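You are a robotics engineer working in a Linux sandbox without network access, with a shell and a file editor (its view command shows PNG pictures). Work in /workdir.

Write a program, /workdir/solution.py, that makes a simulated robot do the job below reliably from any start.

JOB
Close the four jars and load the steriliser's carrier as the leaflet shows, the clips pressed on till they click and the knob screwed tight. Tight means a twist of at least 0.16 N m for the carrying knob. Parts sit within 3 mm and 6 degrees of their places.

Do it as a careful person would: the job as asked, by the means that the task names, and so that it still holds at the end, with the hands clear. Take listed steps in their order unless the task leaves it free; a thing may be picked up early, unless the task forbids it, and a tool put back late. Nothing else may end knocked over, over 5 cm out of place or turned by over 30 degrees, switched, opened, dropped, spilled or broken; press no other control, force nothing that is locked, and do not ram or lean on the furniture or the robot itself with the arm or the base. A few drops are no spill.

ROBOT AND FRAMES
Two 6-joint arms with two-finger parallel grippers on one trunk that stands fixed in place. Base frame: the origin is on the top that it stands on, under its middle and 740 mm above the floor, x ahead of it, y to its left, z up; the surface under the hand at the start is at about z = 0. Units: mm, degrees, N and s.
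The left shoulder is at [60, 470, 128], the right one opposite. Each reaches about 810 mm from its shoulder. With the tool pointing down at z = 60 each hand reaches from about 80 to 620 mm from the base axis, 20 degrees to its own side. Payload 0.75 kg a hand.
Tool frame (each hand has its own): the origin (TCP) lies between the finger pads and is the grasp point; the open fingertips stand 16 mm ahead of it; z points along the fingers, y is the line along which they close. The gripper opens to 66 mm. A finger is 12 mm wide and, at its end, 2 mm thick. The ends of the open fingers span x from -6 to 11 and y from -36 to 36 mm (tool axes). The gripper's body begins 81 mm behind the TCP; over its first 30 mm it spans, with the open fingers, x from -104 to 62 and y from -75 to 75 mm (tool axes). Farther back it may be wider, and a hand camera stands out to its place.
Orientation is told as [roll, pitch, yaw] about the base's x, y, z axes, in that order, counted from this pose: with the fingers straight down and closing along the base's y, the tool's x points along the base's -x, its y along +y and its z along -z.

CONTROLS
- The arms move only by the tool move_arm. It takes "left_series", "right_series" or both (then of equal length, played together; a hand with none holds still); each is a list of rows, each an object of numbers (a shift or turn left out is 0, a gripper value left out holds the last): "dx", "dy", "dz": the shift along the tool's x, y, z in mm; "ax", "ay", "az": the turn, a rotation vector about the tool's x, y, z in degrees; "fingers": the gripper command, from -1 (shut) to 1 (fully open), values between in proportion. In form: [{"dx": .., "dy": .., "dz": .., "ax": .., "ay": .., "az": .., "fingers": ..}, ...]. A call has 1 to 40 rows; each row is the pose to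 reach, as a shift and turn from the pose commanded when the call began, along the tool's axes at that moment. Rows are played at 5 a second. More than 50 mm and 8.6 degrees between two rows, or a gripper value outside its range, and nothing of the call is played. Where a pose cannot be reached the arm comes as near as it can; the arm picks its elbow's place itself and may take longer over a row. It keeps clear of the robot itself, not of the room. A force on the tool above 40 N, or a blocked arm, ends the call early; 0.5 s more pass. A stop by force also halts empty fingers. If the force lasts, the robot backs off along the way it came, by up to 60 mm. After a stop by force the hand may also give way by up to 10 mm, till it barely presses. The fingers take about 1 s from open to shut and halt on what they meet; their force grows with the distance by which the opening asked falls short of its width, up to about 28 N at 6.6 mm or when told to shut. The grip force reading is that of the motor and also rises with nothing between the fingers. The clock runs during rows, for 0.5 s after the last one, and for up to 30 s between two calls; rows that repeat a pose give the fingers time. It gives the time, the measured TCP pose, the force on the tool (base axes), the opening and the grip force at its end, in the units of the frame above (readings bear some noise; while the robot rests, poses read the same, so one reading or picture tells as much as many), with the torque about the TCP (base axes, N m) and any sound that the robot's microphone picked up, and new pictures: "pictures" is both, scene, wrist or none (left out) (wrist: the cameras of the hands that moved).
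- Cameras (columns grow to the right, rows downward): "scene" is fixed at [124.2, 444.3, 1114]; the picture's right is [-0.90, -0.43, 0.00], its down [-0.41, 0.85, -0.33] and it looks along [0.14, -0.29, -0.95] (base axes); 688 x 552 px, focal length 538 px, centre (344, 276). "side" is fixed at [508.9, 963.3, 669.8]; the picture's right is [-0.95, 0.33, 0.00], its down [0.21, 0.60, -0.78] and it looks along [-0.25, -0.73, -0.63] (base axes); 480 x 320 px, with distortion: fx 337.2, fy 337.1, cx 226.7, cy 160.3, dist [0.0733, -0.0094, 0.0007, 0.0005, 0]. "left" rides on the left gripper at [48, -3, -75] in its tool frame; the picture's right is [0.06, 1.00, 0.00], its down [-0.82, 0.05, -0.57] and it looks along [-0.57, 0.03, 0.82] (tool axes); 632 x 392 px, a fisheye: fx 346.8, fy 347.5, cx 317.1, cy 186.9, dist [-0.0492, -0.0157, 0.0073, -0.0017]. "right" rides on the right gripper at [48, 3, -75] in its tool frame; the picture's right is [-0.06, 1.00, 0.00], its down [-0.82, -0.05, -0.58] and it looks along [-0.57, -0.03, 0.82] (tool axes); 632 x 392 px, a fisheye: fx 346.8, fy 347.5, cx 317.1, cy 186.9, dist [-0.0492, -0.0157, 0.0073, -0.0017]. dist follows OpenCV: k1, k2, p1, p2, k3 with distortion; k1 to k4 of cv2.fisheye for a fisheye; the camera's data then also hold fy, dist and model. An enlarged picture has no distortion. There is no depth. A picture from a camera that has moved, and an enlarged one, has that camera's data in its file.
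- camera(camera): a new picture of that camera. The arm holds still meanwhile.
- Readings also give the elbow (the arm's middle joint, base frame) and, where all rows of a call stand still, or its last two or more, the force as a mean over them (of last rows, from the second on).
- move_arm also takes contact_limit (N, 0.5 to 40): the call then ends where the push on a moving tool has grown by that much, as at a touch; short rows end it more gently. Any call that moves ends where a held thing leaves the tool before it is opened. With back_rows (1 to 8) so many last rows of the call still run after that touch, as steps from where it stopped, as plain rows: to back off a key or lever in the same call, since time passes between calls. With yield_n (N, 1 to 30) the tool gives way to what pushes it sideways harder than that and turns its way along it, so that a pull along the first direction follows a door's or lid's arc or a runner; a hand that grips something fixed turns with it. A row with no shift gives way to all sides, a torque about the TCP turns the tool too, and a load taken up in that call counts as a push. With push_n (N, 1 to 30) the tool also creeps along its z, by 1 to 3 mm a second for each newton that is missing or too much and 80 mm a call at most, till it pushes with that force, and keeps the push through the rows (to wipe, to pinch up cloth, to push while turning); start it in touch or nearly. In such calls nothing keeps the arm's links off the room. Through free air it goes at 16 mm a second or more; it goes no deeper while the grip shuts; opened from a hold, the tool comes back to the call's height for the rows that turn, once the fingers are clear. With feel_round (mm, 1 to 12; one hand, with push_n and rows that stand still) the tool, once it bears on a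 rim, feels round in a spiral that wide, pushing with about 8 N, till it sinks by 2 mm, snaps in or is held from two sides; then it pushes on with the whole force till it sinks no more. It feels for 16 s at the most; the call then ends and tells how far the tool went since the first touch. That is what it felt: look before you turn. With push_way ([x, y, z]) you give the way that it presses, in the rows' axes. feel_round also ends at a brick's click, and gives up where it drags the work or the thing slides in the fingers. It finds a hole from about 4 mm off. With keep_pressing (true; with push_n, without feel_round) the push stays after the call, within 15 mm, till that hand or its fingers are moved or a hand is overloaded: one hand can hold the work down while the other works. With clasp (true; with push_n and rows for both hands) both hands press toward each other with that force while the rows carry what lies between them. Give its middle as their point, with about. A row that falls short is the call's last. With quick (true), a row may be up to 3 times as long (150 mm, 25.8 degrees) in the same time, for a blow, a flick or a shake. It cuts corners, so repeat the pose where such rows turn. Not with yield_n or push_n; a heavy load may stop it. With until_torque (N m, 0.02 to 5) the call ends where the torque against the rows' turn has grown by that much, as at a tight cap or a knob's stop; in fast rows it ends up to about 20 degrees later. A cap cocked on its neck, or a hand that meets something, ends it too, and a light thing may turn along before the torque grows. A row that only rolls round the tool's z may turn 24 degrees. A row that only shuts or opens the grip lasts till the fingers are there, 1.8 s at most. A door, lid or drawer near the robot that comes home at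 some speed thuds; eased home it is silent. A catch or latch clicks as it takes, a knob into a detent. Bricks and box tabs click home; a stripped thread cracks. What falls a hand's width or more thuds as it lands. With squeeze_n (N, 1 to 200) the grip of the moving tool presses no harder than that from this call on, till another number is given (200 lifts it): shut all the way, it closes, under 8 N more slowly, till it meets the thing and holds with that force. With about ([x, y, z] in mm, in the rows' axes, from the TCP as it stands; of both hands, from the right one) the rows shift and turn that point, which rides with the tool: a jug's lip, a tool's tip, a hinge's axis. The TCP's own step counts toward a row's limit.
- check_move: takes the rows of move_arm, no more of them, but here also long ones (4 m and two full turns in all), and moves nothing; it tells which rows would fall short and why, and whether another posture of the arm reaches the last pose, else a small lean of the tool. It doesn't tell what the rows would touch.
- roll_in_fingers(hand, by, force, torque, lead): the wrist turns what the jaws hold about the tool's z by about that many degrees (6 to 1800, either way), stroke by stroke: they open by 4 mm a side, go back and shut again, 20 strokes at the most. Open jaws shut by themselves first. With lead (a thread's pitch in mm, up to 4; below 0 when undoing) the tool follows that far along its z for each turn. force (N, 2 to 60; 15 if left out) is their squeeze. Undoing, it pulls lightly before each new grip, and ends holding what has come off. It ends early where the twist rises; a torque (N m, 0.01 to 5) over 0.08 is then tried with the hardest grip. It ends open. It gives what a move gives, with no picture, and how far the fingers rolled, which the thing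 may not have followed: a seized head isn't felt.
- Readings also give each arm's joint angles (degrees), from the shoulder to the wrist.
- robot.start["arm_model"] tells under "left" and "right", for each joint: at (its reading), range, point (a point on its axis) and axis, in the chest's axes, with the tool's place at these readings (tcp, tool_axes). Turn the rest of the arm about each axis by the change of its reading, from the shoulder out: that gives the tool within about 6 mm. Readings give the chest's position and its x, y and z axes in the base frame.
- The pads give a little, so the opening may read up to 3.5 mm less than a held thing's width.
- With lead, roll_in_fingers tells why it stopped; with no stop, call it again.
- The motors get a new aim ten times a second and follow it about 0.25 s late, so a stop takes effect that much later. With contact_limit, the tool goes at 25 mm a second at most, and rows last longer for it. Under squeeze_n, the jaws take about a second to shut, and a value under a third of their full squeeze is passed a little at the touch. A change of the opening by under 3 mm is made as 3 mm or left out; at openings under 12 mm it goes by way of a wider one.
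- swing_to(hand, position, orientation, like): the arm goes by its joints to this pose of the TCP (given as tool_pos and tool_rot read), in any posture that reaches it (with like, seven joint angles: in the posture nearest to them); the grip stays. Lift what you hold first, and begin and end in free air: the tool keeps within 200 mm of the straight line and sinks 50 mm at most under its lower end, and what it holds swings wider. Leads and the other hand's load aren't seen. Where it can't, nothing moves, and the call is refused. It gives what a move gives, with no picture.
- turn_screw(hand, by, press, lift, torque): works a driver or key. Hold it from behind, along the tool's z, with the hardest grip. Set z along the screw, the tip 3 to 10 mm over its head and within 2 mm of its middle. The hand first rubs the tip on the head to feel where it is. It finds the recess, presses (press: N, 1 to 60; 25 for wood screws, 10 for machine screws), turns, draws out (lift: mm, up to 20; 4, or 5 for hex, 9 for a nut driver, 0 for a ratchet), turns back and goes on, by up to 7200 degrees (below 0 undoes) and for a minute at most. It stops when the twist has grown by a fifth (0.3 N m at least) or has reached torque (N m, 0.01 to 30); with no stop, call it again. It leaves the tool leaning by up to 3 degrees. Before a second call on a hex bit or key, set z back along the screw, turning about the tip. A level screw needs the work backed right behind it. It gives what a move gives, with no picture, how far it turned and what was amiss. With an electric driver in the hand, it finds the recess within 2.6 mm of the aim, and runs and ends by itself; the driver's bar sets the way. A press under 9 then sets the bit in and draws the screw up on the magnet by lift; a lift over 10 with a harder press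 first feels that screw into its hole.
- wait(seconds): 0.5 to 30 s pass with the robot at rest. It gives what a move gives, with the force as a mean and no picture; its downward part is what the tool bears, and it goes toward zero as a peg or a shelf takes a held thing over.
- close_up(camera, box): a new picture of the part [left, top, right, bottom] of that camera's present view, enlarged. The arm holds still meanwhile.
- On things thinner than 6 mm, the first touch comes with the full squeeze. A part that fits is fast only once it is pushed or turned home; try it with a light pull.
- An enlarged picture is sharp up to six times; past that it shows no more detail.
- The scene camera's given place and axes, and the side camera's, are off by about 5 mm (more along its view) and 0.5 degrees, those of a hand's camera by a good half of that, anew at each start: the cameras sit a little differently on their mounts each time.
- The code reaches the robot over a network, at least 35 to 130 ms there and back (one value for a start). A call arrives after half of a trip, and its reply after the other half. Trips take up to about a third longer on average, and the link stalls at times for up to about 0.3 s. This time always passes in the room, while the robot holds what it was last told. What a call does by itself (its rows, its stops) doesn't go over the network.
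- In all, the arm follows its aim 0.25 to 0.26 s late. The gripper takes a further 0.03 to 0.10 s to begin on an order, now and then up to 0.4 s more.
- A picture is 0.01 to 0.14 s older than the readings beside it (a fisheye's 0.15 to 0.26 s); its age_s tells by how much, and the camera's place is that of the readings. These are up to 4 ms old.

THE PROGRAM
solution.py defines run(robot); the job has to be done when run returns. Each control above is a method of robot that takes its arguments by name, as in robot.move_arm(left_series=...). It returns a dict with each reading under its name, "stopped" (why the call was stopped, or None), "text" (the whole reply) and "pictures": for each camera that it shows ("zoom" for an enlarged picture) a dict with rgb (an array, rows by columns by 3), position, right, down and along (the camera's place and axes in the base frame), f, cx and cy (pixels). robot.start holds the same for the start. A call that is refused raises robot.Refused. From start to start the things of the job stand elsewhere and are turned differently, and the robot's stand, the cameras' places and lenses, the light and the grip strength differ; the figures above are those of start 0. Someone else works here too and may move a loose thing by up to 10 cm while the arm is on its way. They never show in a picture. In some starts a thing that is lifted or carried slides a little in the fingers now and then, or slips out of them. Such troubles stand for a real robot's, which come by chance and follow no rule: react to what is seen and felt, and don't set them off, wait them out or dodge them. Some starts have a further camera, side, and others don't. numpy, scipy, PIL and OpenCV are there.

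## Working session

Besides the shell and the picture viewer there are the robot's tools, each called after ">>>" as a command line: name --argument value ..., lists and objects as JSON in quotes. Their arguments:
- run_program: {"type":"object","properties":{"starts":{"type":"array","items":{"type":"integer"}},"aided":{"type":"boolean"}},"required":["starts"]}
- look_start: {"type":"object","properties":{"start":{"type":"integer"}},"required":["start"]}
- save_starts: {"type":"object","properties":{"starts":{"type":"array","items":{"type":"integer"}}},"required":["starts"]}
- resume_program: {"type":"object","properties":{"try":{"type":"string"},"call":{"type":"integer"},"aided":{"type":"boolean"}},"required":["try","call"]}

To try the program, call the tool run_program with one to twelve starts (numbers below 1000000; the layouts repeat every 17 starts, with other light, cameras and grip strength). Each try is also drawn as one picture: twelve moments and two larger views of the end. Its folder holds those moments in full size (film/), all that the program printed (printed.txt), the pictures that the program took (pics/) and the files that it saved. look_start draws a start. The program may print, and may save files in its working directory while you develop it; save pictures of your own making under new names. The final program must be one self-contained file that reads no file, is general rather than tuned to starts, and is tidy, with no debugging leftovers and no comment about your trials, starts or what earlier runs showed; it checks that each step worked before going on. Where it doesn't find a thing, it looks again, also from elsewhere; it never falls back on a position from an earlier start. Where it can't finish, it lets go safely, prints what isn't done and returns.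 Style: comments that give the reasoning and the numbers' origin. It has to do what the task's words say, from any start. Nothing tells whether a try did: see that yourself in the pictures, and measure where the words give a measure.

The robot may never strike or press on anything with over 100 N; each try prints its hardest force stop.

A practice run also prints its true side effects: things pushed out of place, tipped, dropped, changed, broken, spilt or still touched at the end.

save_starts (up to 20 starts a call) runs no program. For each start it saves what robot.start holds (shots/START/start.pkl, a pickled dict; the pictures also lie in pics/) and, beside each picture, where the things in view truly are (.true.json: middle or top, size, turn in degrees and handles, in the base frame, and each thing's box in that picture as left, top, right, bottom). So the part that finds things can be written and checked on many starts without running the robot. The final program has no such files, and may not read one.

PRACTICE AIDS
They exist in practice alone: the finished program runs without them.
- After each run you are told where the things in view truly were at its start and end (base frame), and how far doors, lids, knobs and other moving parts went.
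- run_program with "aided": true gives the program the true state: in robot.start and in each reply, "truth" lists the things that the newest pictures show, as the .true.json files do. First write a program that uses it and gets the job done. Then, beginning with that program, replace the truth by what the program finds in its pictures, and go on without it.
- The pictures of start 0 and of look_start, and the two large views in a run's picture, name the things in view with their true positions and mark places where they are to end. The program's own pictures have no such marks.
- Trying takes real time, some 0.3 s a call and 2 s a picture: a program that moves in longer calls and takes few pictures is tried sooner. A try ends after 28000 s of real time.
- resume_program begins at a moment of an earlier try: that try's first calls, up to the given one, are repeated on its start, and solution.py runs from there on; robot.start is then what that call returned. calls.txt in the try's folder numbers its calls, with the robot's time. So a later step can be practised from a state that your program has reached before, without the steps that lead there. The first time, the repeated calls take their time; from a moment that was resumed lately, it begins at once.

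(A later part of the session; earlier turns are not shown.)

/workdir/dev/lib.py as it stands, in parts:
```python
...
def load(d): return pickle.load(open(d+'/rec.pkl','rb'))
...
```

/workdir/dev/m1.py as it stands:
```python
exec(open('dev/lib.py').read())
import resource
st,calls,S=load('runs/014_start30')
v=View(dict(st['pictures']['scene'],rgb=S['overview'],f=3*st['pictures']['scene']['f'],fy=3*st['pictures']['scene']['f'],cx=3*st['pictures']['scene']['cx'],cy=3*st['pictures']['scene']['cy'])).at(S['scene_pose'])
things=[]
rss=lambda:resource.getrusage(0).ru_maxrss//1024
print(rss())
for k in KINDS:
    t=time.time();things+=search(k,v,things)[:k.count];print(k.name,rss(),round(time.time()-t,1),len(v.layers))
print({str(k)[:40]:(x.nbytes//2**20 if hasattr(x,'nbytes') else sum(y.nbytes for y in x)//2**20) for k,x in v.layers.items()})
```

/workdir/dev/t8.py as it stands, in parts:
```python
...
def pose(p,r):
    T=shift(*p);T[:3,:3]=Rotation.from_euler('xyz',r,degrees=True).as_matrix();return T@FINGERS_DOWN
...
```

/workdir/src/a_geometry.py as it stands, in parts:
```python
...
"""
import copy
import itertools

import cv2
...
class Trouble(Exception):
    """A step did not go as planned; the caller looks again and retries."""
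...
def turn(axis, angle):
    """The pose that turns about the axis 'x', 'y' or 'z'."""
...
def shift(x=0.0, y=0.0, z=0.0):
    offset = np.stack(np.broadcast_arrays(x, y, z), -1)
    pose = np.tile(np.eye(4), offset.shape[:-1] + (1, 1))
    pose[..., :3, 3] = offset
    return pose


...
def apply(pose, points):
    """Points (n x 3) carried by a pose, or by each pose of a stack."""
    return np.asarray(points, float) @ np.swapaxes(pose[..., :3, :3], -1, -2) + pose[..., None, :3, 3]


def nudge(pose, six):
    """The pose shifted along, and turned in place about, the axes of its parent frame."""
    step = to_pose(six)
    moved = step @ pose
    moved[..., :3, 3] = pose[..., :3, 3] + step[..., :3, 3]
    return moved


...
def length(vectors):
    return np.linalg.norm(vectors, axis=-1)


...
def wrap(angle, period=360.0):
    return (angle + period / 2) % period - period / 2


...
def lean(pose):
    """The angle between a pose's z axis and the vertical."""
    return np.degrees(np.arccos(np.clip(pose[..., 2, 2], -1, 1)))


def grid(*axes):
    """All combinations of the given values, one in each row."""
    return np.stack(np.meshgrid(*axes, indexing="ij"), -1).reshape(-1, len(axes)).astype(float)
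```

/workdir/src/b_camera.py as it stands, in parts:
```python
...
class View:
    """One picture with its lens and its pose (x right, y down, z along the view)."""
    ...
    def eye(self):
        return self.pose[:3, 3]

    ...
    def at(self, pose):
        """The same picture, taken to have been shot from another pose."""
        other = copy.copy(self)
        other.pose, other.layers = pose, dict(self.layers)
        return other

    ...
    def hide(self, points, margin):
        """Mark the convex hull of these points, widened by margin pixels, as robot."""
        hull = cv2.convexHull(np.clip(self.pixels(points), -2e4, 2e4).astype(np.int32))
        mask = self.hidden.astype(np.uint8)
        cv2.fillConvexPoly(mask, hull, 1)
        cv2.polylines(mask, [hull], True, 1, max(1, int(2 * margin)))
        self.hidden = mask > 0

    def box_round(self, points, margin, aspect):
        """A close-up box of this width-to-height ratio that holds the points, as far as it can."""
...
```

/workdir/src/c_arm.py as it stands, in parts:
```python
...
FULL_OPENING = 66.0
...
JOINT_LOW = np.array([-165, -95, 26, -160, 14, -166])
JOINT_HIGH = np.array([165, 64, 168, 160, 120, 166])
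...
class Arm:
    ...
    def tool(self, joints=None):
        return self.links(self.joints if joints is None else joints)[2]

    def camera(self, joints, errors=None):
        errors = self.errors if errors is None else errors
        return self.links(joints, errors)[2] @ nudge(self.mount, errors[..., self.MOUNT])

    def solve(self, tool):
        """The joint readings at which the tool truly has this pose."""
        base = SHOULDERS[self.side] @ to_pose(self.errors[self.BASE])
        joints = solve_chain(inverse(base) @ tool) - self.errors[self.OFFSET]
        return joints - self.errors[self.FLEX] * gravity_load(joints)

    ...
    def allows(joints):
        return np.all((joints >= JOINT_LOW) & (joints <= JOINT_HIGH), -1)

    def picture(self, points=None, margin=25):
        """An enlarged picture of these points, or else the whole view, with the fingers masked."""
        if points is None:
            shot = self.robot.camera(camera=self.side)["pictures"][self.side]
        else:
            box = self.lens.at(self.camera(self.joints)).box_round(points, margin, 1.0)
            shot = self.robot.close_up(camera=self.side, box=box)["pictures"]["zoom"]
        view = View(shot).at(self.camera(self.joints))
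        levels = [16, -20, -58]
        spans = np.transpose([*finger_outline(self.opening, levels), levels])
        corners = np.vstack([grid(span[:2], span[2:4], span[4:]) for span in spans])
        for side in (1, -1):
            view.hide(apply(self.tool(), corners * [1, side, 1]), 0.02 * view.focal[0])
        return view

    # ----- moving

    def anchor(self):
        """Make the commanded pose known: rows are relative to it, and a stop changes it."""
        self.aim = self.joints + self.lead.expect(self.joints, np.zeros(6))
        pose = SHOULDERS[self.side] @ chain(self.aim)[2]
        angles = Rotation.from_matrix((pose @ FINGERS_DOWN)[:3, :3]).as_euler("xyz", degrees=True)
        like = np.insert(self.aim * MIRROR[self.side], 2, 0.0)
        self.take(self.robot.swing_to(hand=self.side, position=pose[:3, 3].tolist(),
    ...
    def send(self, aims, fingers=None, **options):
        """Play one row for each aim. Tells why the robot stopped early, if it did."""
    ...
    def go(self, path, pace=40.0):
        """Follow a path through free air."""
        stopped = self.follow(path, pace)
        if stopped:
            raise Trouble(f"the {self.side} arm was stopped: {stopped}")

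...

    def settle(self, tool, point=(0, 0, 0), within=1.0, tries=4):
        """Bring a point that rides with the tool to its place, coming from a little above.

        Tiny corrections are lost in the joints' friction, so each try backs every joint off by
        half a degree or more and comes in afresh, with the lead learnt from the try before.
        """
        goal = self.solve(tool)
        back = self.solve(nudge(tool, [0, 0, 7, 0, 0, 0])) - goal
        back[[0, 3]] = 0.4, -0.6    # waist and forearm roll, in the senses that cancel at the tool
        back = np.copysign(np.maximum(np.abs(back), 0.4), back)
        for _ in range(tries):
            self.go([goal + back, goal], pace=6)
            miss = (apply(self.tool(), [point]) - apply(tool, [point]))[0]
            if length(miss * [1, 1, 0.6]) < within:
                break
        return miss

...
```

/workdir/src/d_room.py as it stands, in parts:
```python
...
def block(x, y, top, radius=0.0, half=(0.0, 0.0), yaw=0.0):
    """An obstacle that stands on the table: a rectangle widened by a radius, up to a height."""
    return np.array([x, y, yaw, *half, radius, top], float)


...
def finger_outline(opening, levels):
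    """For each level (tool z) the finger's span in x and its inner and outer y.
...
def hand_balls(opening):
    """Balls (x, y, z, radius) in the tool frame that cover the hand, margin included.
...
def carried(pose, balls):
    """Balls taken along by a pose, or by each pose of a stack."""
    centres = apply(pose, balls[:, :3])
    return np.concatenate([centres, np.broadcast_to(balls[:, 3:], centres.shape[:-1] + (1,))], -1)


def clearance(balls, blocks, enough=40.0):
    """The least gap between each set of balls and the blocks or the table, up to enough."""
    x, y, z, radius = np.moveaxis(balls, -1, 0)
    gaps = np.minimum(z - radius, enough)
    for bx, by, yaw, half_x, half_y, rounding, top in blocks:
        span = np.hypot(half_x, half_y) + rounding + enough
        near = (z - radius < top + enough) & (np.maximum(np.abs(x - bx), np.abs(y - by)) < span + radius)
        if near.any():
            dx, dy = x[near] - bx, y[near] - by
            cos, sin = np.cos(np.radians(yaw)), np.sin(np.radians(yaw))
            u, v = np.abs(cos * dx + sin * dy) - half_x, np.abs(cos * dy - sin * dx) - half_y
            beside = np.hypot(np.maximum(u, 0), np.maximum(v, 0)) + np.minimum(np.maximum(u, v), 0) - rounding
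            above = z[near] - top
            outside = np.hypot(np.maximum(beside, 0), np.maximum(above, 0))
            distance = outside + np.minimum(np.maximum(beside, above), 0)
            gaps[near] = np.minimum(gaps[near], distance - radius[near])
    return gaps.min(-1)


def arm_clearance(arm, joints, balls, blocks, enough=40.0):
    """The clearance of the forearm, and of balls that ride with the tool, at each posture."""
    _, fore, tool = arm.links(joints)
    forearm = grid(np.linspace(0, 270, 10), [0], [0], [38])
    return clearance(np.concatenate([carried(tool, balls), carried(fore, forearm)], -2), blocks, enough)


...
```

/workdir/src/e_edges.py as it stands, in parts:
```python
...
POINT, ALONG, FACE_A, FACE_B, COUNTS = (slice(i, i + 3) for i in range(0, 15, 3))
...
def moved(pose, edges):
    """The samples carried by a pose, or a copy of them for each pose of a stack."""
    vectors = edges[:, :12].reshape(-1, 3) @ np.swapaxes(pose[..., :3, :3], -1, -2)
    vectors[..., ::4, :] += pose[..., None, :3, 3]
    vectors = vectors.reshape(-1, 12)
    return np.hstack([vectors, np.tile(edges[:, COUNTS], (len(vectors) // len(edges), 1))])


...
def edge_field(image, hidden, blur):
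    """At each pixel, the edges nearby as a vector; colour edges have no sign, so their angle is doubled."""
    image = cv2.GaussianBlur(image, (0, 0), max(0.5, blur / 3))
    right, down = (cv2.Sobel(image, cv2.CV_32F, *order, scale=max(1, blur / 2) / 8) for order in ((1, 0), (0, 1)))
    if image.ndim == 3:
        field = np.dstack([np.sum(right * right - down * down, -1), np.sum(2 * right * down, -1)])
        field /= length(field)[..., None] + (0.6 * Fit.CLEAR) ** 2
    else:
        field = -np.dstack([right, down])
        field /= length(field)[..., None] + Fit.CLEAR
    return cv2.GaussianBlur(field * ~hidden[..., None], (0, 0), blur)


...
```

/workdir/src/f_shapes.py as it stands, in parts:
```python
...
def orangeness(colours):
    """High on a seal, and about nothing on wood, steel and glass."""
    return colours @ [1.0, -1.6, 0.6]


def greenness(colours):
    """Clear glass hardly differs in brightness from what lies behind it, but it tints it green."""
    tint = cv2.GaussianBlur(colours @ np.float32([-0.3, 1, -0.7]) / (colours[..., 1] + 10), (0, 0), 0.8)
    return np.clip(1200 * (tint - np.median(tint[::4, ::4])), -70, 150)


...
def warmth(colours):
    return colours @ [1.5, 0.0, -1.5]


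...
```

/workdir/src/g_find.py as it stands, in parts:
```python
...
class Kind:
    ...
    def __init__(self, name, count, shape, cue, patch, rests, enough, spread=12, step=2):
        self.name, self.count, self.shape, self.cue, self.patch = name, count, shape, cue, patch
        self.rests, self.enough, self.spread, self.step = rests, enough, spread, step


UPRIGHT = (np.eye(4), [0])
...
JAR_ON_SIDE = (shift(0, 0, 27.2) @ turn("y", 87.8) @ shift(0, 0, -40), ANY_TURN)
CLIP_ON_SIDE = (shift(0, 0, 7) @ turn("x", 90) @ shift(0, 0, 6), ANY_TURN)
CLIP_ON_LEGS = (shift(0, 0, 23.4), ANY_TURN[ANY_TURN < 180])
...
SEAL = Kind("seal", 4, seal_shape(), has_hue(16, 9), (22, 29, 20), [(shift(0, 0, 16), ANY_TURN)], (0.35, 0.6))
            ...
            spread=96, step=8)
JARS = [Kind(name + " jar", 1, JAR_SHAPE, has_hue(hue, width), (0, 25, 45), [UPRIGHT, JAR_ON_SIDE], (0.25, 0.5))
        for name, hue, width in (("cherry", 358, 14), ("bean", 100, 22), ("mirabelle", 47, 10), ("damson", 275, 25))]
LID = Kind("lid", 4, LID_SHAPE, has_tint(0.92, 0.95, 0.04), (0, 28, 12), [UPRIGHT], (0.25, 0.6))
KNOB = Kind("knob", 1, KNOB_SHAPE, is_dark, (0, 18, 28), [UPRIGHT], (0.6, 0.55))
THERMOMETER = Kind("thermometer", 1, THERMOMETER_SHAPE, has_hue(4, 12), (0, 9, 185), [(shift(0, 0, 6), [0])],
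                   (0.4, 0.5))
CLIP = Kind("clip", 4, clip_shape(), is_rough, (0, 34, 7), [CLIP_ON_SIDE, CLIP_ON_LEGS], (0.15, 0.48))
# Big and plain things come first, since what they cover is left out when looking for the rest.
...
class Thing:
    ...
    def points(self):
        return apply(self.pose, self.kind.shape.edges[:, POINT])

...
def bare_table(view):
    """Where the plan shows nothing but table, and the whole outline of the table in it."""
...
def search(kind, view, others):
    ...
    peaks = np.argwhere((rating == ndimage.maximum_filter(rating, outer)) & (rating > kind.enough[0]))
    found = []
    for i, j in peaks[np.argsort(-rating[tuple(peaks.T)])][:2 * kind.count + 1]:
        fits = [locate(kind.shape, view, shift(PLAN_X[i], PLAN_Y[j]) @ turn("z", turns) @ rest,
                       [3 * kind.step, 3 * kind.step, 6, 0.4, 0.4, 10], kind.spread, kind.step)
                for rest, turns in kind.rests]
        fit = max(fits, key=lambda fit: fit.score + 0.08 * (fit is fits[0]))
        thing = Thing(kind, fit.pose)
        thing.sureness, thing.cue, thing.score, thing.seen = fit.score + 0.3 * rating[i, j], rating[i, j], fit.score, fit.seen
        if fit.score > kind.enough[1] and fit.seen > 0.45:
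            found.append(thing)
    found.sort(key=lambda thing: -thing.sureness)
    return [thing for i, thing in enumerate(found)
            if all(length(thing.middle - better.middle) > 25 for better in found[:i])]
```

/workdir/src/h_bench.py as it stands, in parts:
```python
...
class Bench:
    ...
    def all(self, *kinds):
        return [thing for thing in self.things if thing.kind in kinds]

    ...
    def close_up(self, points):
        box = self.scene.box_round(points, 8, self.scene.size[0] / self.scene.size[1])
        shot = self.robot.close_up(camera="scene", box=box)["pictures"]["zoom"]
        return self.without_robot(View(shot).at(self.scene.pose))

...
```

View /tmp/a.png

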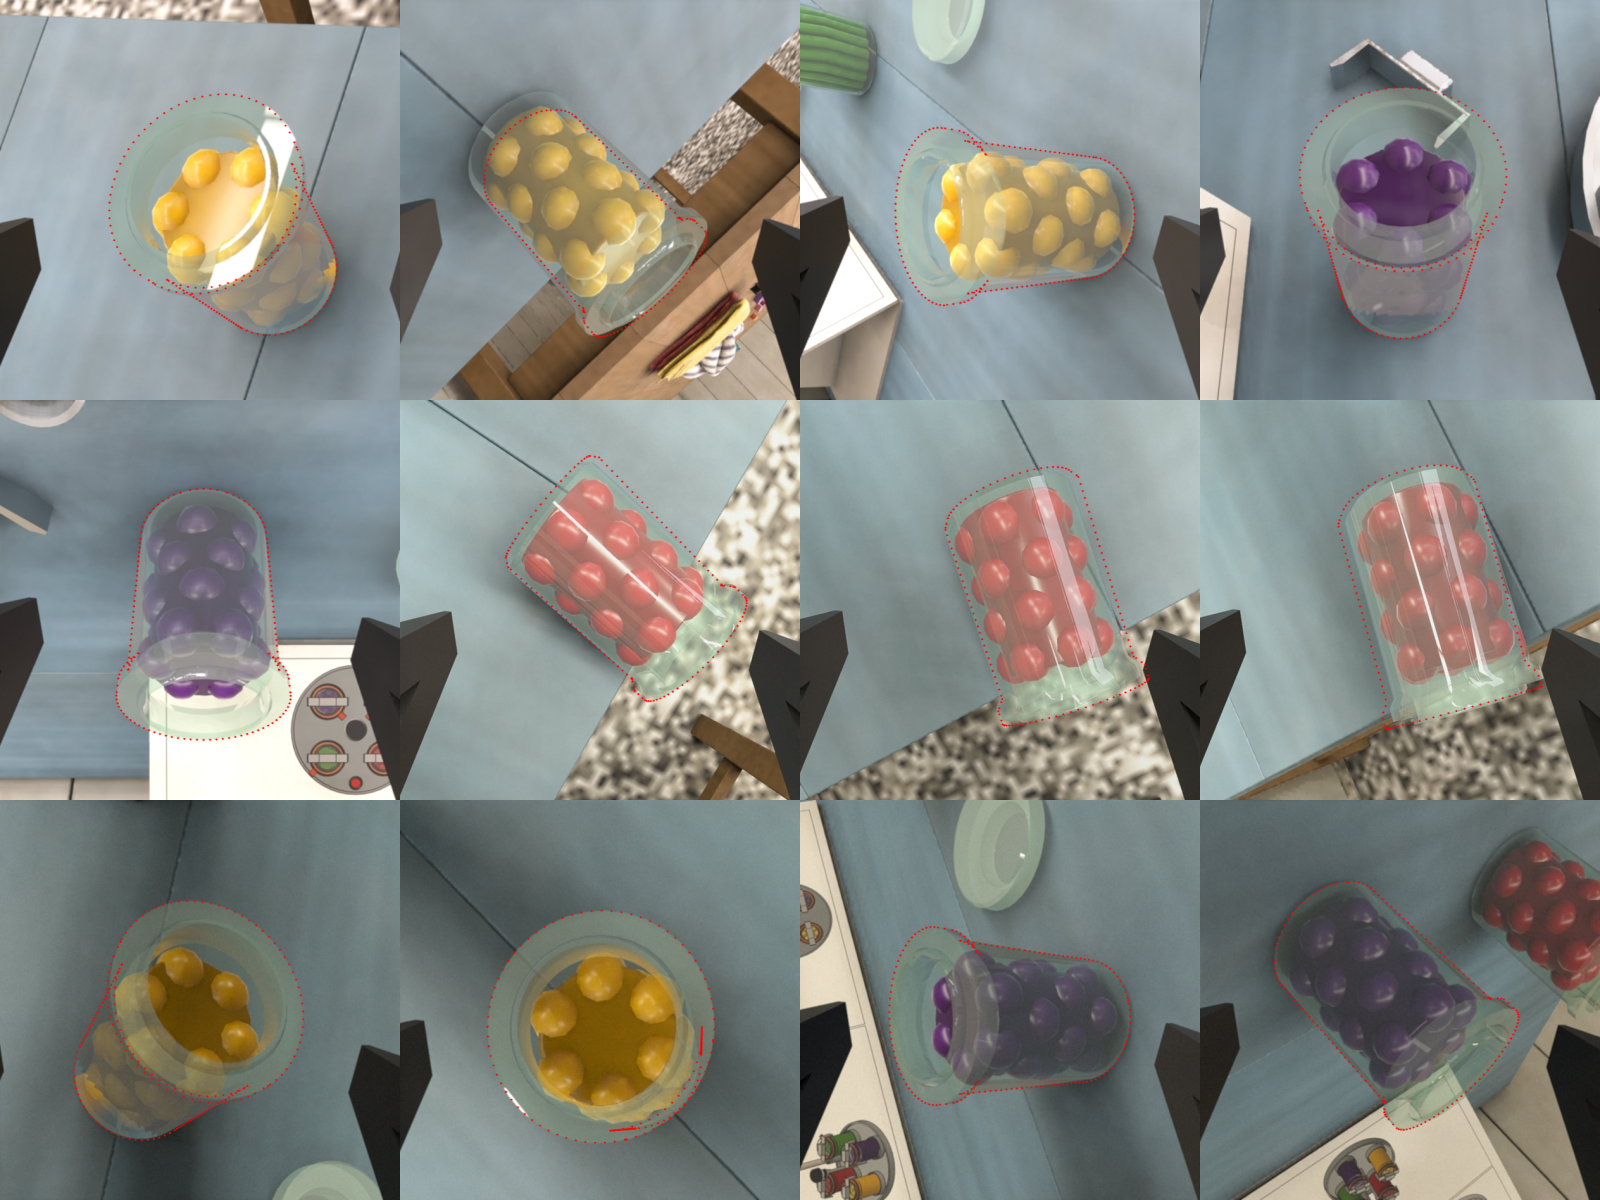

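```bash
cd /workdir
python3 - <<'E'
s=open('src/c_arm.py').read()
a=s.index("    def picture(");b=s.index("    # ----- moving")
s=s[:a]+'''    def without_fingers(self, view, opening):
        levels = [16, -20, -58]
        spans = np.transpose([*finger_outline(opening, levels), levels])
        corners = np.vstack([grid(span[:2], span[2:4], span[4:]) for span in spans])
        view = view.at(self.camera(self.joints))
        for side in (1, -1):
            view.hide(apply(self.tool(), corners * [1, side, 1]), 0.02 * view.focal[0])
        return view

    def picture(self, points=None, margin=25):
        """An enlarged picture of these points, or else the whole view, with the fingers masked."""
        if points is None:
            shot = self.robot.camera(camera=self.side)["pictures"][self.side]
        else:
            box = self.lens.at(self.camera(self.joints)).box_round(points, margin, 1.0)
            shot = self.robot.close_up(camera=self.side, box=box)["pictures"]["zoom"]
        return self.without_fingers(View(shot), self.opening)

'''+s[b:]
a=s.index("    def settle(");
s=s[:a]+'''    def settle(self, tool, point, away, within=1.0, tries=4):
        """Bring a point that rides with the tool to its place, coming from the direction away.

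        Tiny corrections are lost in the joints' friction, so each try backs every joint off by
        about half a degree and comes in afresh, with the lead learnt from the try before.
        """
        goal = self.solve(tool)
        back = self.solve(nudge(tool, [*(7 * away), 0, 0, 0])) - goal
        back[[0, 3]] = 0.4, -0.6    # waist and forearm roll, in the senses that cancel at the tool
        back = np.copysign(np.maximum(np.abs(back), 0.4), back)
        for _ in range(tries):
            self.go([goal + back, goal], pace=6)
            miss = self.miss(tool, point)
            log('  settle',miss)  # DEV
            if length(miss) < within:
                break
        return miss

    def miss(self, tool, point):
        """How far a point that rides with the tool is from where this pose would have it."""
        return (apply(self.tool(), [point]) - apply(tool, [point]))[0]

    def set_fingers(self, opening, squeeze=200):
        if self.aim is None:
            self.anchor()
        self.send(np.tile(self.aim, (3, 1)), float(2 * opening / FULL_OPENING - 1), squeeze_n=squeeze)


'''
open('src/c_arm.py','w').write(s)
s=open('src/g_find.py').read()
s=s.replace("[CLIP_ON_SIDE, CLIP_ON_LEGS], (0.15, 0.48))","[CLIP_ON_SIDE, CLIP_ON_LEGS], (0.15, 0.57))")
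s=s.replace("        return apply(self.pose, self.kind.shape.edges[:, POINT])","        return apply(self.pose, self.kind.points)")
s=s.replace("        self.rests, self.enough, self.spread, self.step = rests, enough, spread, step\n","        self.rests, self.enough, self.spread, self.step = rests, enough, spread, step\n        self.points = np.vstack([[0, 0, 0], shape.edges[:, POINT]])\n")
s=s.replace("[UPRIGHT, JAR_ON_SIDE], (0.25, 0.5))","[UPRIGHT, JAR_ON_SIDE], (0.25, 0.35))")
s=s.replace('''        thing.sureness, thing.cue, thing.score, thing.seen = fit.score + 0.3 * rating[i, j], rating[i, j], fit.score, fit.seen
''','''        thing.sureness = fit.score + 0.3 * rating[i, j]
        thing.cue, thing.score, thing.seen = rating[i, j], fit.score, fit.seen  # DEV
''')
s=s.replace('''    found.sort(key=lambda thing: -thing.sureness)
''','''    view.layers = {"table": bare_table(view)}      # the others are large, and few are needed twice
    found.sort(key=lambda thing: -thing.sureness)
''')
open('src/g_find.py','w').write(s)
s=open('src/e_edges.py').read()
s=s.replace('''        field = np.dstack([np.sum(right * right - down * down, -1), np.sum(2 * right * down, -1)])
''','''        dot = functools.partial(np.einsum, "ijk,ijk->ij")
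        field = np.dstack([dot(right, right) - dot(down, down), 2 * dot(right, down)])
''')
open('src/e_edges.py','w').write(s)
s=open('src/a_geometry.py').read()
s=s.replace("import copy\n","import copy\nimport functools\n")
open('src/a_geometry.py','w').write(s)
s=open('src/f_shapes.py').read()
for a in("[1.0, -1.6, 0.6]","[1.5, 0.0, -1.5]"): s=s.replace("@ "+a,"@ np.float32("+a+")")
open('src/f_shapes.py','w').write(s)
E
python3 dev/m1.py | head -14 | tr '\n' ';'
cat > src/i_plan.py <<'E'
# ---------------------------------------------------------------------------------------------
# Ways to hold each thing, and which of them the arms can use
# ---------------------------------------------------------------------------------------------

UP = np.array([0.0, 0.0, 1.0])
TIP, TIP_HALF = np.array([3.25, 0.0, 16.0]), 5.0    # the middle and half width of the fingertips' edge


class Grip:
    """The tool's pose on a thing, the width that it meets there and how hard it squeezes.

    Its cost is added to a plan's; some grips only serve to shift a thing, not to seat it.
    """

    def __init__(self, pose, width, squeeze, cost=0.0, seats=True):
        self.pose, self.width, self.squeeze, self.cost, self.seats = pose, width, squeeze, cost, seats
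        self.opening = min(FULL_OPENING, width + 13)


def pinch(height, tilt, depth=0.0):
    """Fingers that close along y and reach depth beyond the point at this height on the z axis.

    They lean by tilt; above 0 the camera is on the upper side.
    """
    return shift(0, 0, height) @ turn("y", 180 + tilt) @ shift(0, 0, depth) @ shift(*-TIP)


def pinch_above(floor, tilt):
    """A pinch for low things: the tip's lower corner is at floor, 3 mm beyond the z axis at most."""
    sin, cos = np.sin(np.radians(tilt)), np.cos(np.radians(tilt))
    along = np.clip(tilt / 10, -2, 2)
    return shift(along * cos, 0, floor + TIP_HALF * abs(sin)) @ pinch(0, tilt)


def clip_grips():
    sides = turn("z", [0, 180])     # the camera may be on either side
    # By the ends of the block. At 45 degrees this one grip takes a lying clip and stands it up.
    grips = []
    for angle in (0, 20, 45, 60):
        sin, cos = np.sin(np.radians(angle)), np.cos(np.radians(angle))
        tip = shift(0, -min(angle / 22, 5.5 - TIP_HALF * cos), 3 + TIP_HALF * sin) @ turn("z", 90)
        grips += [Grip(tip @ side @ pinch(0, tilt), 26.2, 200, 0.2, tilt >= -20)
                  for side, tilt in zip(sides, (angle, -angle))]
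    tilts = (0, 15, -15, 30, -30, 42, -45)
    # Standing, by the sides of the block.
    grips += [Grip(pinch_above(2, tilt), 14, 200) for tilt in tilts]
    # Lying, across the bar and the block, or by a leg where nothing else is in reach.
    lying = turn("x", -90)
    grips += [Grip(lying @ shift(0, -5.2) @ side @ pinch_above(-5, tilt), 10.4, 200, 0, False)
              for side in sides for tilt in tilts]
    grips += [Grip(lying @ shift(x, 10) @ turn("z", 90) @ side @ pinch_above(-5, way * tilt), 3.5, 200, 0.4, False)
              for x in (-31.5, 31.5) for side, way in zip(sides, (1, -1)) for tilt in (25, 42)]
    return grips


class Handling:
    """How a kind of thing is moved.

    turns are those about its z axis after which it is the same. It is lifted straight out of its
    place by lift, and may be set down on the way in the poses of rests.
    """

    def __init__(self, grips, turns, lift, rests):
        self.grips, self.turns, self.lift, self.rests = grips, turn("z", turns), lift, rests


ROUND, TILTS = np.arange(0, 360, 15), (0, 10, -10, 20, -20, 30, -30, 40, -40)
YAWS = turn("z", np.arange(0, 360, 30))
JAR_HANDLING = Handling(
    # It hangs plumb from its flange. A lying jar is held at its middle, where its weight has no lever.
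    [Grip(pinch(74.5, tilt, 10), 57.2, 200) for tilt in TILTS]
    + [Grip(pinch(42, tilt, 10), 51.4, 200, 0.3, False) for tilt in (45, -45, -60, 90, -90)],
    ROUND, 24, [np.eye(4)])
HANDLING = {
    **{kind: JAR_HANDLING for kind in JARS},
    # Across the ring, but not on the tab, and lightly, so that it stays round.
    SEAL: Handling([Grip(turn("z", around) @ pinch_above(0, tilt), 57.2, 2)
                    for around in ROUND if abs(wrap(around, 180)) <= 60 for tilt in TILTS], [0], 12, YAWS),
    # The tips stay above the underside of the rim, which comes to lie on the seal.
    LID: Handling([Grip(pinch_above(8, tilt), 57, 200) for tilt in TILTS], ROUND, 15, [np.eye(4)]),
    CLIP: Handling(clip_grips(), [0, 180], 28, [*(YAWS @ CLIP_ON_SIDE[0]), *(YAWS[:6] @ CLIP_ON_LEGS[0])]),
    KNOB: Handling([Grip(pinch(22, tilt, 6), 35.4, 200) for tilt in TILTS], ROUND, 18, [np.eye(4)]),
    THERMOMETER: Handling([Grip(pinch(176, tilt, 6), 16.6, 200, 0.3) for tilt in (0, 25, -25)]
                          + [Grip(pinch(150, tilt, 8), 14.6, 200, 0.5 * (tilt < 0) - 0.3 * (tilt / 40) ** 2)
                             for tilt in (45, 60, 75, -45, -60, -75)], ROUND, 60, []),
}
BACK_OFF = shift(0, 0, -28)     # this far back along the fingers, the open hand is clear of any thing


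def posture_cost(arm, tools):
    """How awkward these tool poses are for the arm. The risk of one more move counts as 1."""
    joints = arm.solve(tools)
    _, _, elbow, forearm, wrist, roll = np.moveaxis(joints, -1, 0)
    room = np.minimum(elbow - JOINT_LOW[2], np.min(np.minimum(joints - JOINT_LOW, JOINT_HIGH - joints), -1))
    cost = (0.3 * ((180 - lean(tools)) / 40) ** 2 + 0.4 * np.exp(-np.abs(room) / 6)
            + 0.15 * (forearm / 90) ** 2 + 0.04 * (roll / 160) ** 2 + 0.3 * np.exp(-np.abs(wrist - JOINT_LOW[4]) / 15))
    return np.where(room > 0, cost, np.inf)


def stance_cost(arm, tools, opening, lift, blocks=None):
    """The cost of taking or leaving a thing with the tool at these poses, all of one grip."""
    cost = np.maximum(posture_cost(arm, tools), posture_cost(arm, shift(0, 0, lift) @ tools))
    able = np.isfinite(cost)
    if blocks is not None and able.any():
        # The fingertips may come right down to what the thing lies on, hence the 3 mm.
        passed = shift(0, 0, 3) @ np.array([tools[able], tools[able] @ BACK_OFF, shift(0, 0, lift) @ tools[able]])
        joints = arm.solve(passed)
        gaps = arm_clearance(arm, joints, hand_balls(opening), blocks, 20).min(0)
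        crowding = 0.5 * np.exp(-arm_clearance(arm, joints[0], hand_balls(opening)[24:], blocks, 20).clip(0) / 6)
        cost[able] += np.where((gaps > 1.5) & arm.allows(joints[1]), crowding, np.inf)
    return cost


def grip_costs(arms, handling, poses, blocks=None):
    """For each of a thing's poses, each arm and each grip, the cost at the best of its turns."""
    return np.moveaxis([[stance_cost(arm, poses[:, None] @ handling.turns @ grip.pose, grip.opening,
                                     handling.lift, blocks).min(1) + grip.cost / 2
                         for grip in handling.grips] for arm in arms], 2, 0)


def free_spots(blocks):
    """Places on the table with room for any of the things and the fingers, and how crowded they are."""
    spots = grid(np.arange(110, 540, 40), np.arange(-440, 441, 40), [0])
    room = np.array([clearance(np.array([[x, y, 0, 0]]), [b], np.inf, -np.inf) for x, y, _ in spots for b in blocks])
    room = room.reshape(len(spots), -1).min(1)
    return spots[room > 55], 0.6 * np.exp(-(room[room > 55] - 55) / 25)


def plan(arms, thing, seat, blocks, seat_blocks):
    """The first move of the cheapest way to a seat: arm, grip, where to, and the whole way's cost.

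    Where no one grip will do, the thing is set down on the table on the way, up to three times.
    Obstacles are checked only at those stops that the cheapest way comes to use.
    """
    handling = HANDLING[thing.kind]
    poses = np.array([thing.pose, seat])
    costs = np.vstack([grip_costs(arms, handling, pose[None], near) for pose, near in zip(poses, (blocks, seat_blocks))])
    costs[1] = 1.5 * costs[1] + [0 if grip.seats else np.inf for grip in handling.grips]
    checked, crowding = np.ones(2, bool), np.zeros(2)
    if np.min(costs[0] + costs[1]) > 1 and len(handling.rests):
        spots, crowded = free_spots(blocks)
        stops = (shift(*spots.T)[:, None] @ np.array(handling.rests)).reshape(-1, 4, 4)
        poses, costs = np.vstack([poses, stops]), np.vstack([costs, grip_costs(arms, handling, stops) + 0.05])
        costs[2:] += np.tile(clear_of_table(handling), (len(spots), 1))[:, None]
        checked = np.append(checked, np.zeros(len(stops), bool))
        crowding = np.append(crowding, np.repeat(crowded, len(handling.rests)))
    while True:
        remaining = np.where(np.arange(len(poses)) == 1, 0, np.inf)
        for _ in range(4):
            onward = costs + (remaining + crowding)[:, None, None]
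            totals = 1 + costs + onward.min(0)
            remaining = np.minimum(remaining, totals.min((1, 2)))
        if not np.isfinite(remaining[0]):
            raise Trouble(f"no arm can bring the {thing.kind.name} to its place")
        way, moves = [0], []
        while way[-1] != 1:
            moves.append(np.unravel_index(totals[way[-1]].argmin(), totals.shape[1:]))
            way.append(onward[:, moves[-1][0], moves[-1][1]].argmin())
        if checked[way].all():
            log('plan',[(arms[a].side,int(g),round(180-float(lean(poses[n]@handling.grips[g].pose))),poses[n][:2,3].round().tolist()) for (a,g),n in zip(moves,way[1:])],round(remaining[0],2),checked.sum())  # DEV
            return arms[moves[0][0]], handling.grips[moves[0][1]], None if way[1] == 1 else poses[way[1]], remaining[0]
        costs[way[1:-1]] = grip_costs(arms, handling, poses[way[1:-1]], blocks)
        checked[way] = True


def clear_of_table(handling):
    """For each rest and grip, 0 if the hand stays above the table and else an endless cost."""
    tools = shift(0, 0, 3) @ np.array(handling.rests)[:, None] @ handling.turns
    return np.transpose([np.where(clearance(carried(tools @ grip.pose, hand_balls(grip.opening)), []).max(1) > 1.5,
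                                  0, np.inf) for grip in handling.grips])


E
python3 - <<'E'
s=open('/workdir/src/i_plan.py').read()
a=s.index("    room = np.array([clearance(np.array([[x, y, 0, 0]])");b=s.index("    return spots[room > 55]")
s=s[:a]+'''    room = beside(spots[:, :1], spots[:, 1:2], np.array(blocks).T).min(1)
'''+s[b:]
open('/workdir/src/i_plan.py','w').write(s)
s=open('/workdir/src/d_room.py').read()
a=s.index("def clearance(");b=s.index("def arm_clearance")
s=s[:a]+'''def beside(x, y, obstacle):
    """How far these places are from a block, seen from above; below 0 inside it."""
    middle_x, middle_y, yaw, half_x, half_y, rounding, _ = obstacle
    cos, sin = np.cos(np.radians(yaw)), np.sin(np.radians(yaw))
    u = np.abs(cos * (x - middle_x) + sin * (y - middle_y)) - half_x
    v = np.abs(cos * (y - middle_y) - sin * (x - middle_x)) - half_y
    return np.hypot(np.maximum(u, 0), np.maximum(v, 0)) + np.minimum(np.maximum(u, v), 0) - rounding


def clearance(balls, blocks, enough=40.0):
    """The least gap between each set of balls and the blocks or the table, up to enough."""
    x, y, z, radius = np.moveaxis(balls, -1, 0)
    gaps = np.minimum(z - radius, enough)
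    for obstacle in blocks:
        middle_x, middle_y, _, half_x, half_y, rounding, top = obstacle
        span = np.hypot(half_x, half_y) + rounding + enough + radius.max(initial=0)
        if x.size and x.min() - span < middle_x < x.max() + span and y.min() - span < middle_y < y.max() + span:
            near = (z - radius < top + enough) & (np.abs(x - middle_x) < span) & (np.abs(y - middle_y) < span)
            aside, above = beside(x[near], y[near], obstacle), z[near] - top
            outside = np.hypot(np.maximum(aside, 0), np.maximum(above, 0))
            gaps[near] = np.minimum(gaps[near], outside + np.minimum(np.maximum(aside, above), 0) - radius[near])
    return gaps.min(-1)


'''+s[b:]
open('/workdir/src/d_room.py','w').write(s)
E
cat >> dev/lib.py <<'E'
def log(*a): print(*a)
SAVE={}
E
ls shots; python3 -c "
import pickle
for k,v in pickle.load(open('/tmp/det.pkl','rb')).items(): print(k,len(v),end='; ')"
```

```text
145;carrier 514 1.3 1;leaflet 514 1.0 1;stand 514 0.5 1;seal 514 0.8 1;rack 514 0.8 1;cherry jar 514 0.5 1;bean jar 514 0.5 1;mirabelle jar 514 0.5 1;damson jar 514 0.4 1;lid 514 0.6 1;knob 514 0.4 1;thermometer 514 0.6 1;clip 557 2.7 1;0
1
10
11
12
13
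14
15
16
2
3
4
5
6
7
8
9
18 17; 19 22; 20 19; 22 21; 23 21; 24 22; 25 21; 29 22; 32 22; 33 21; 
```

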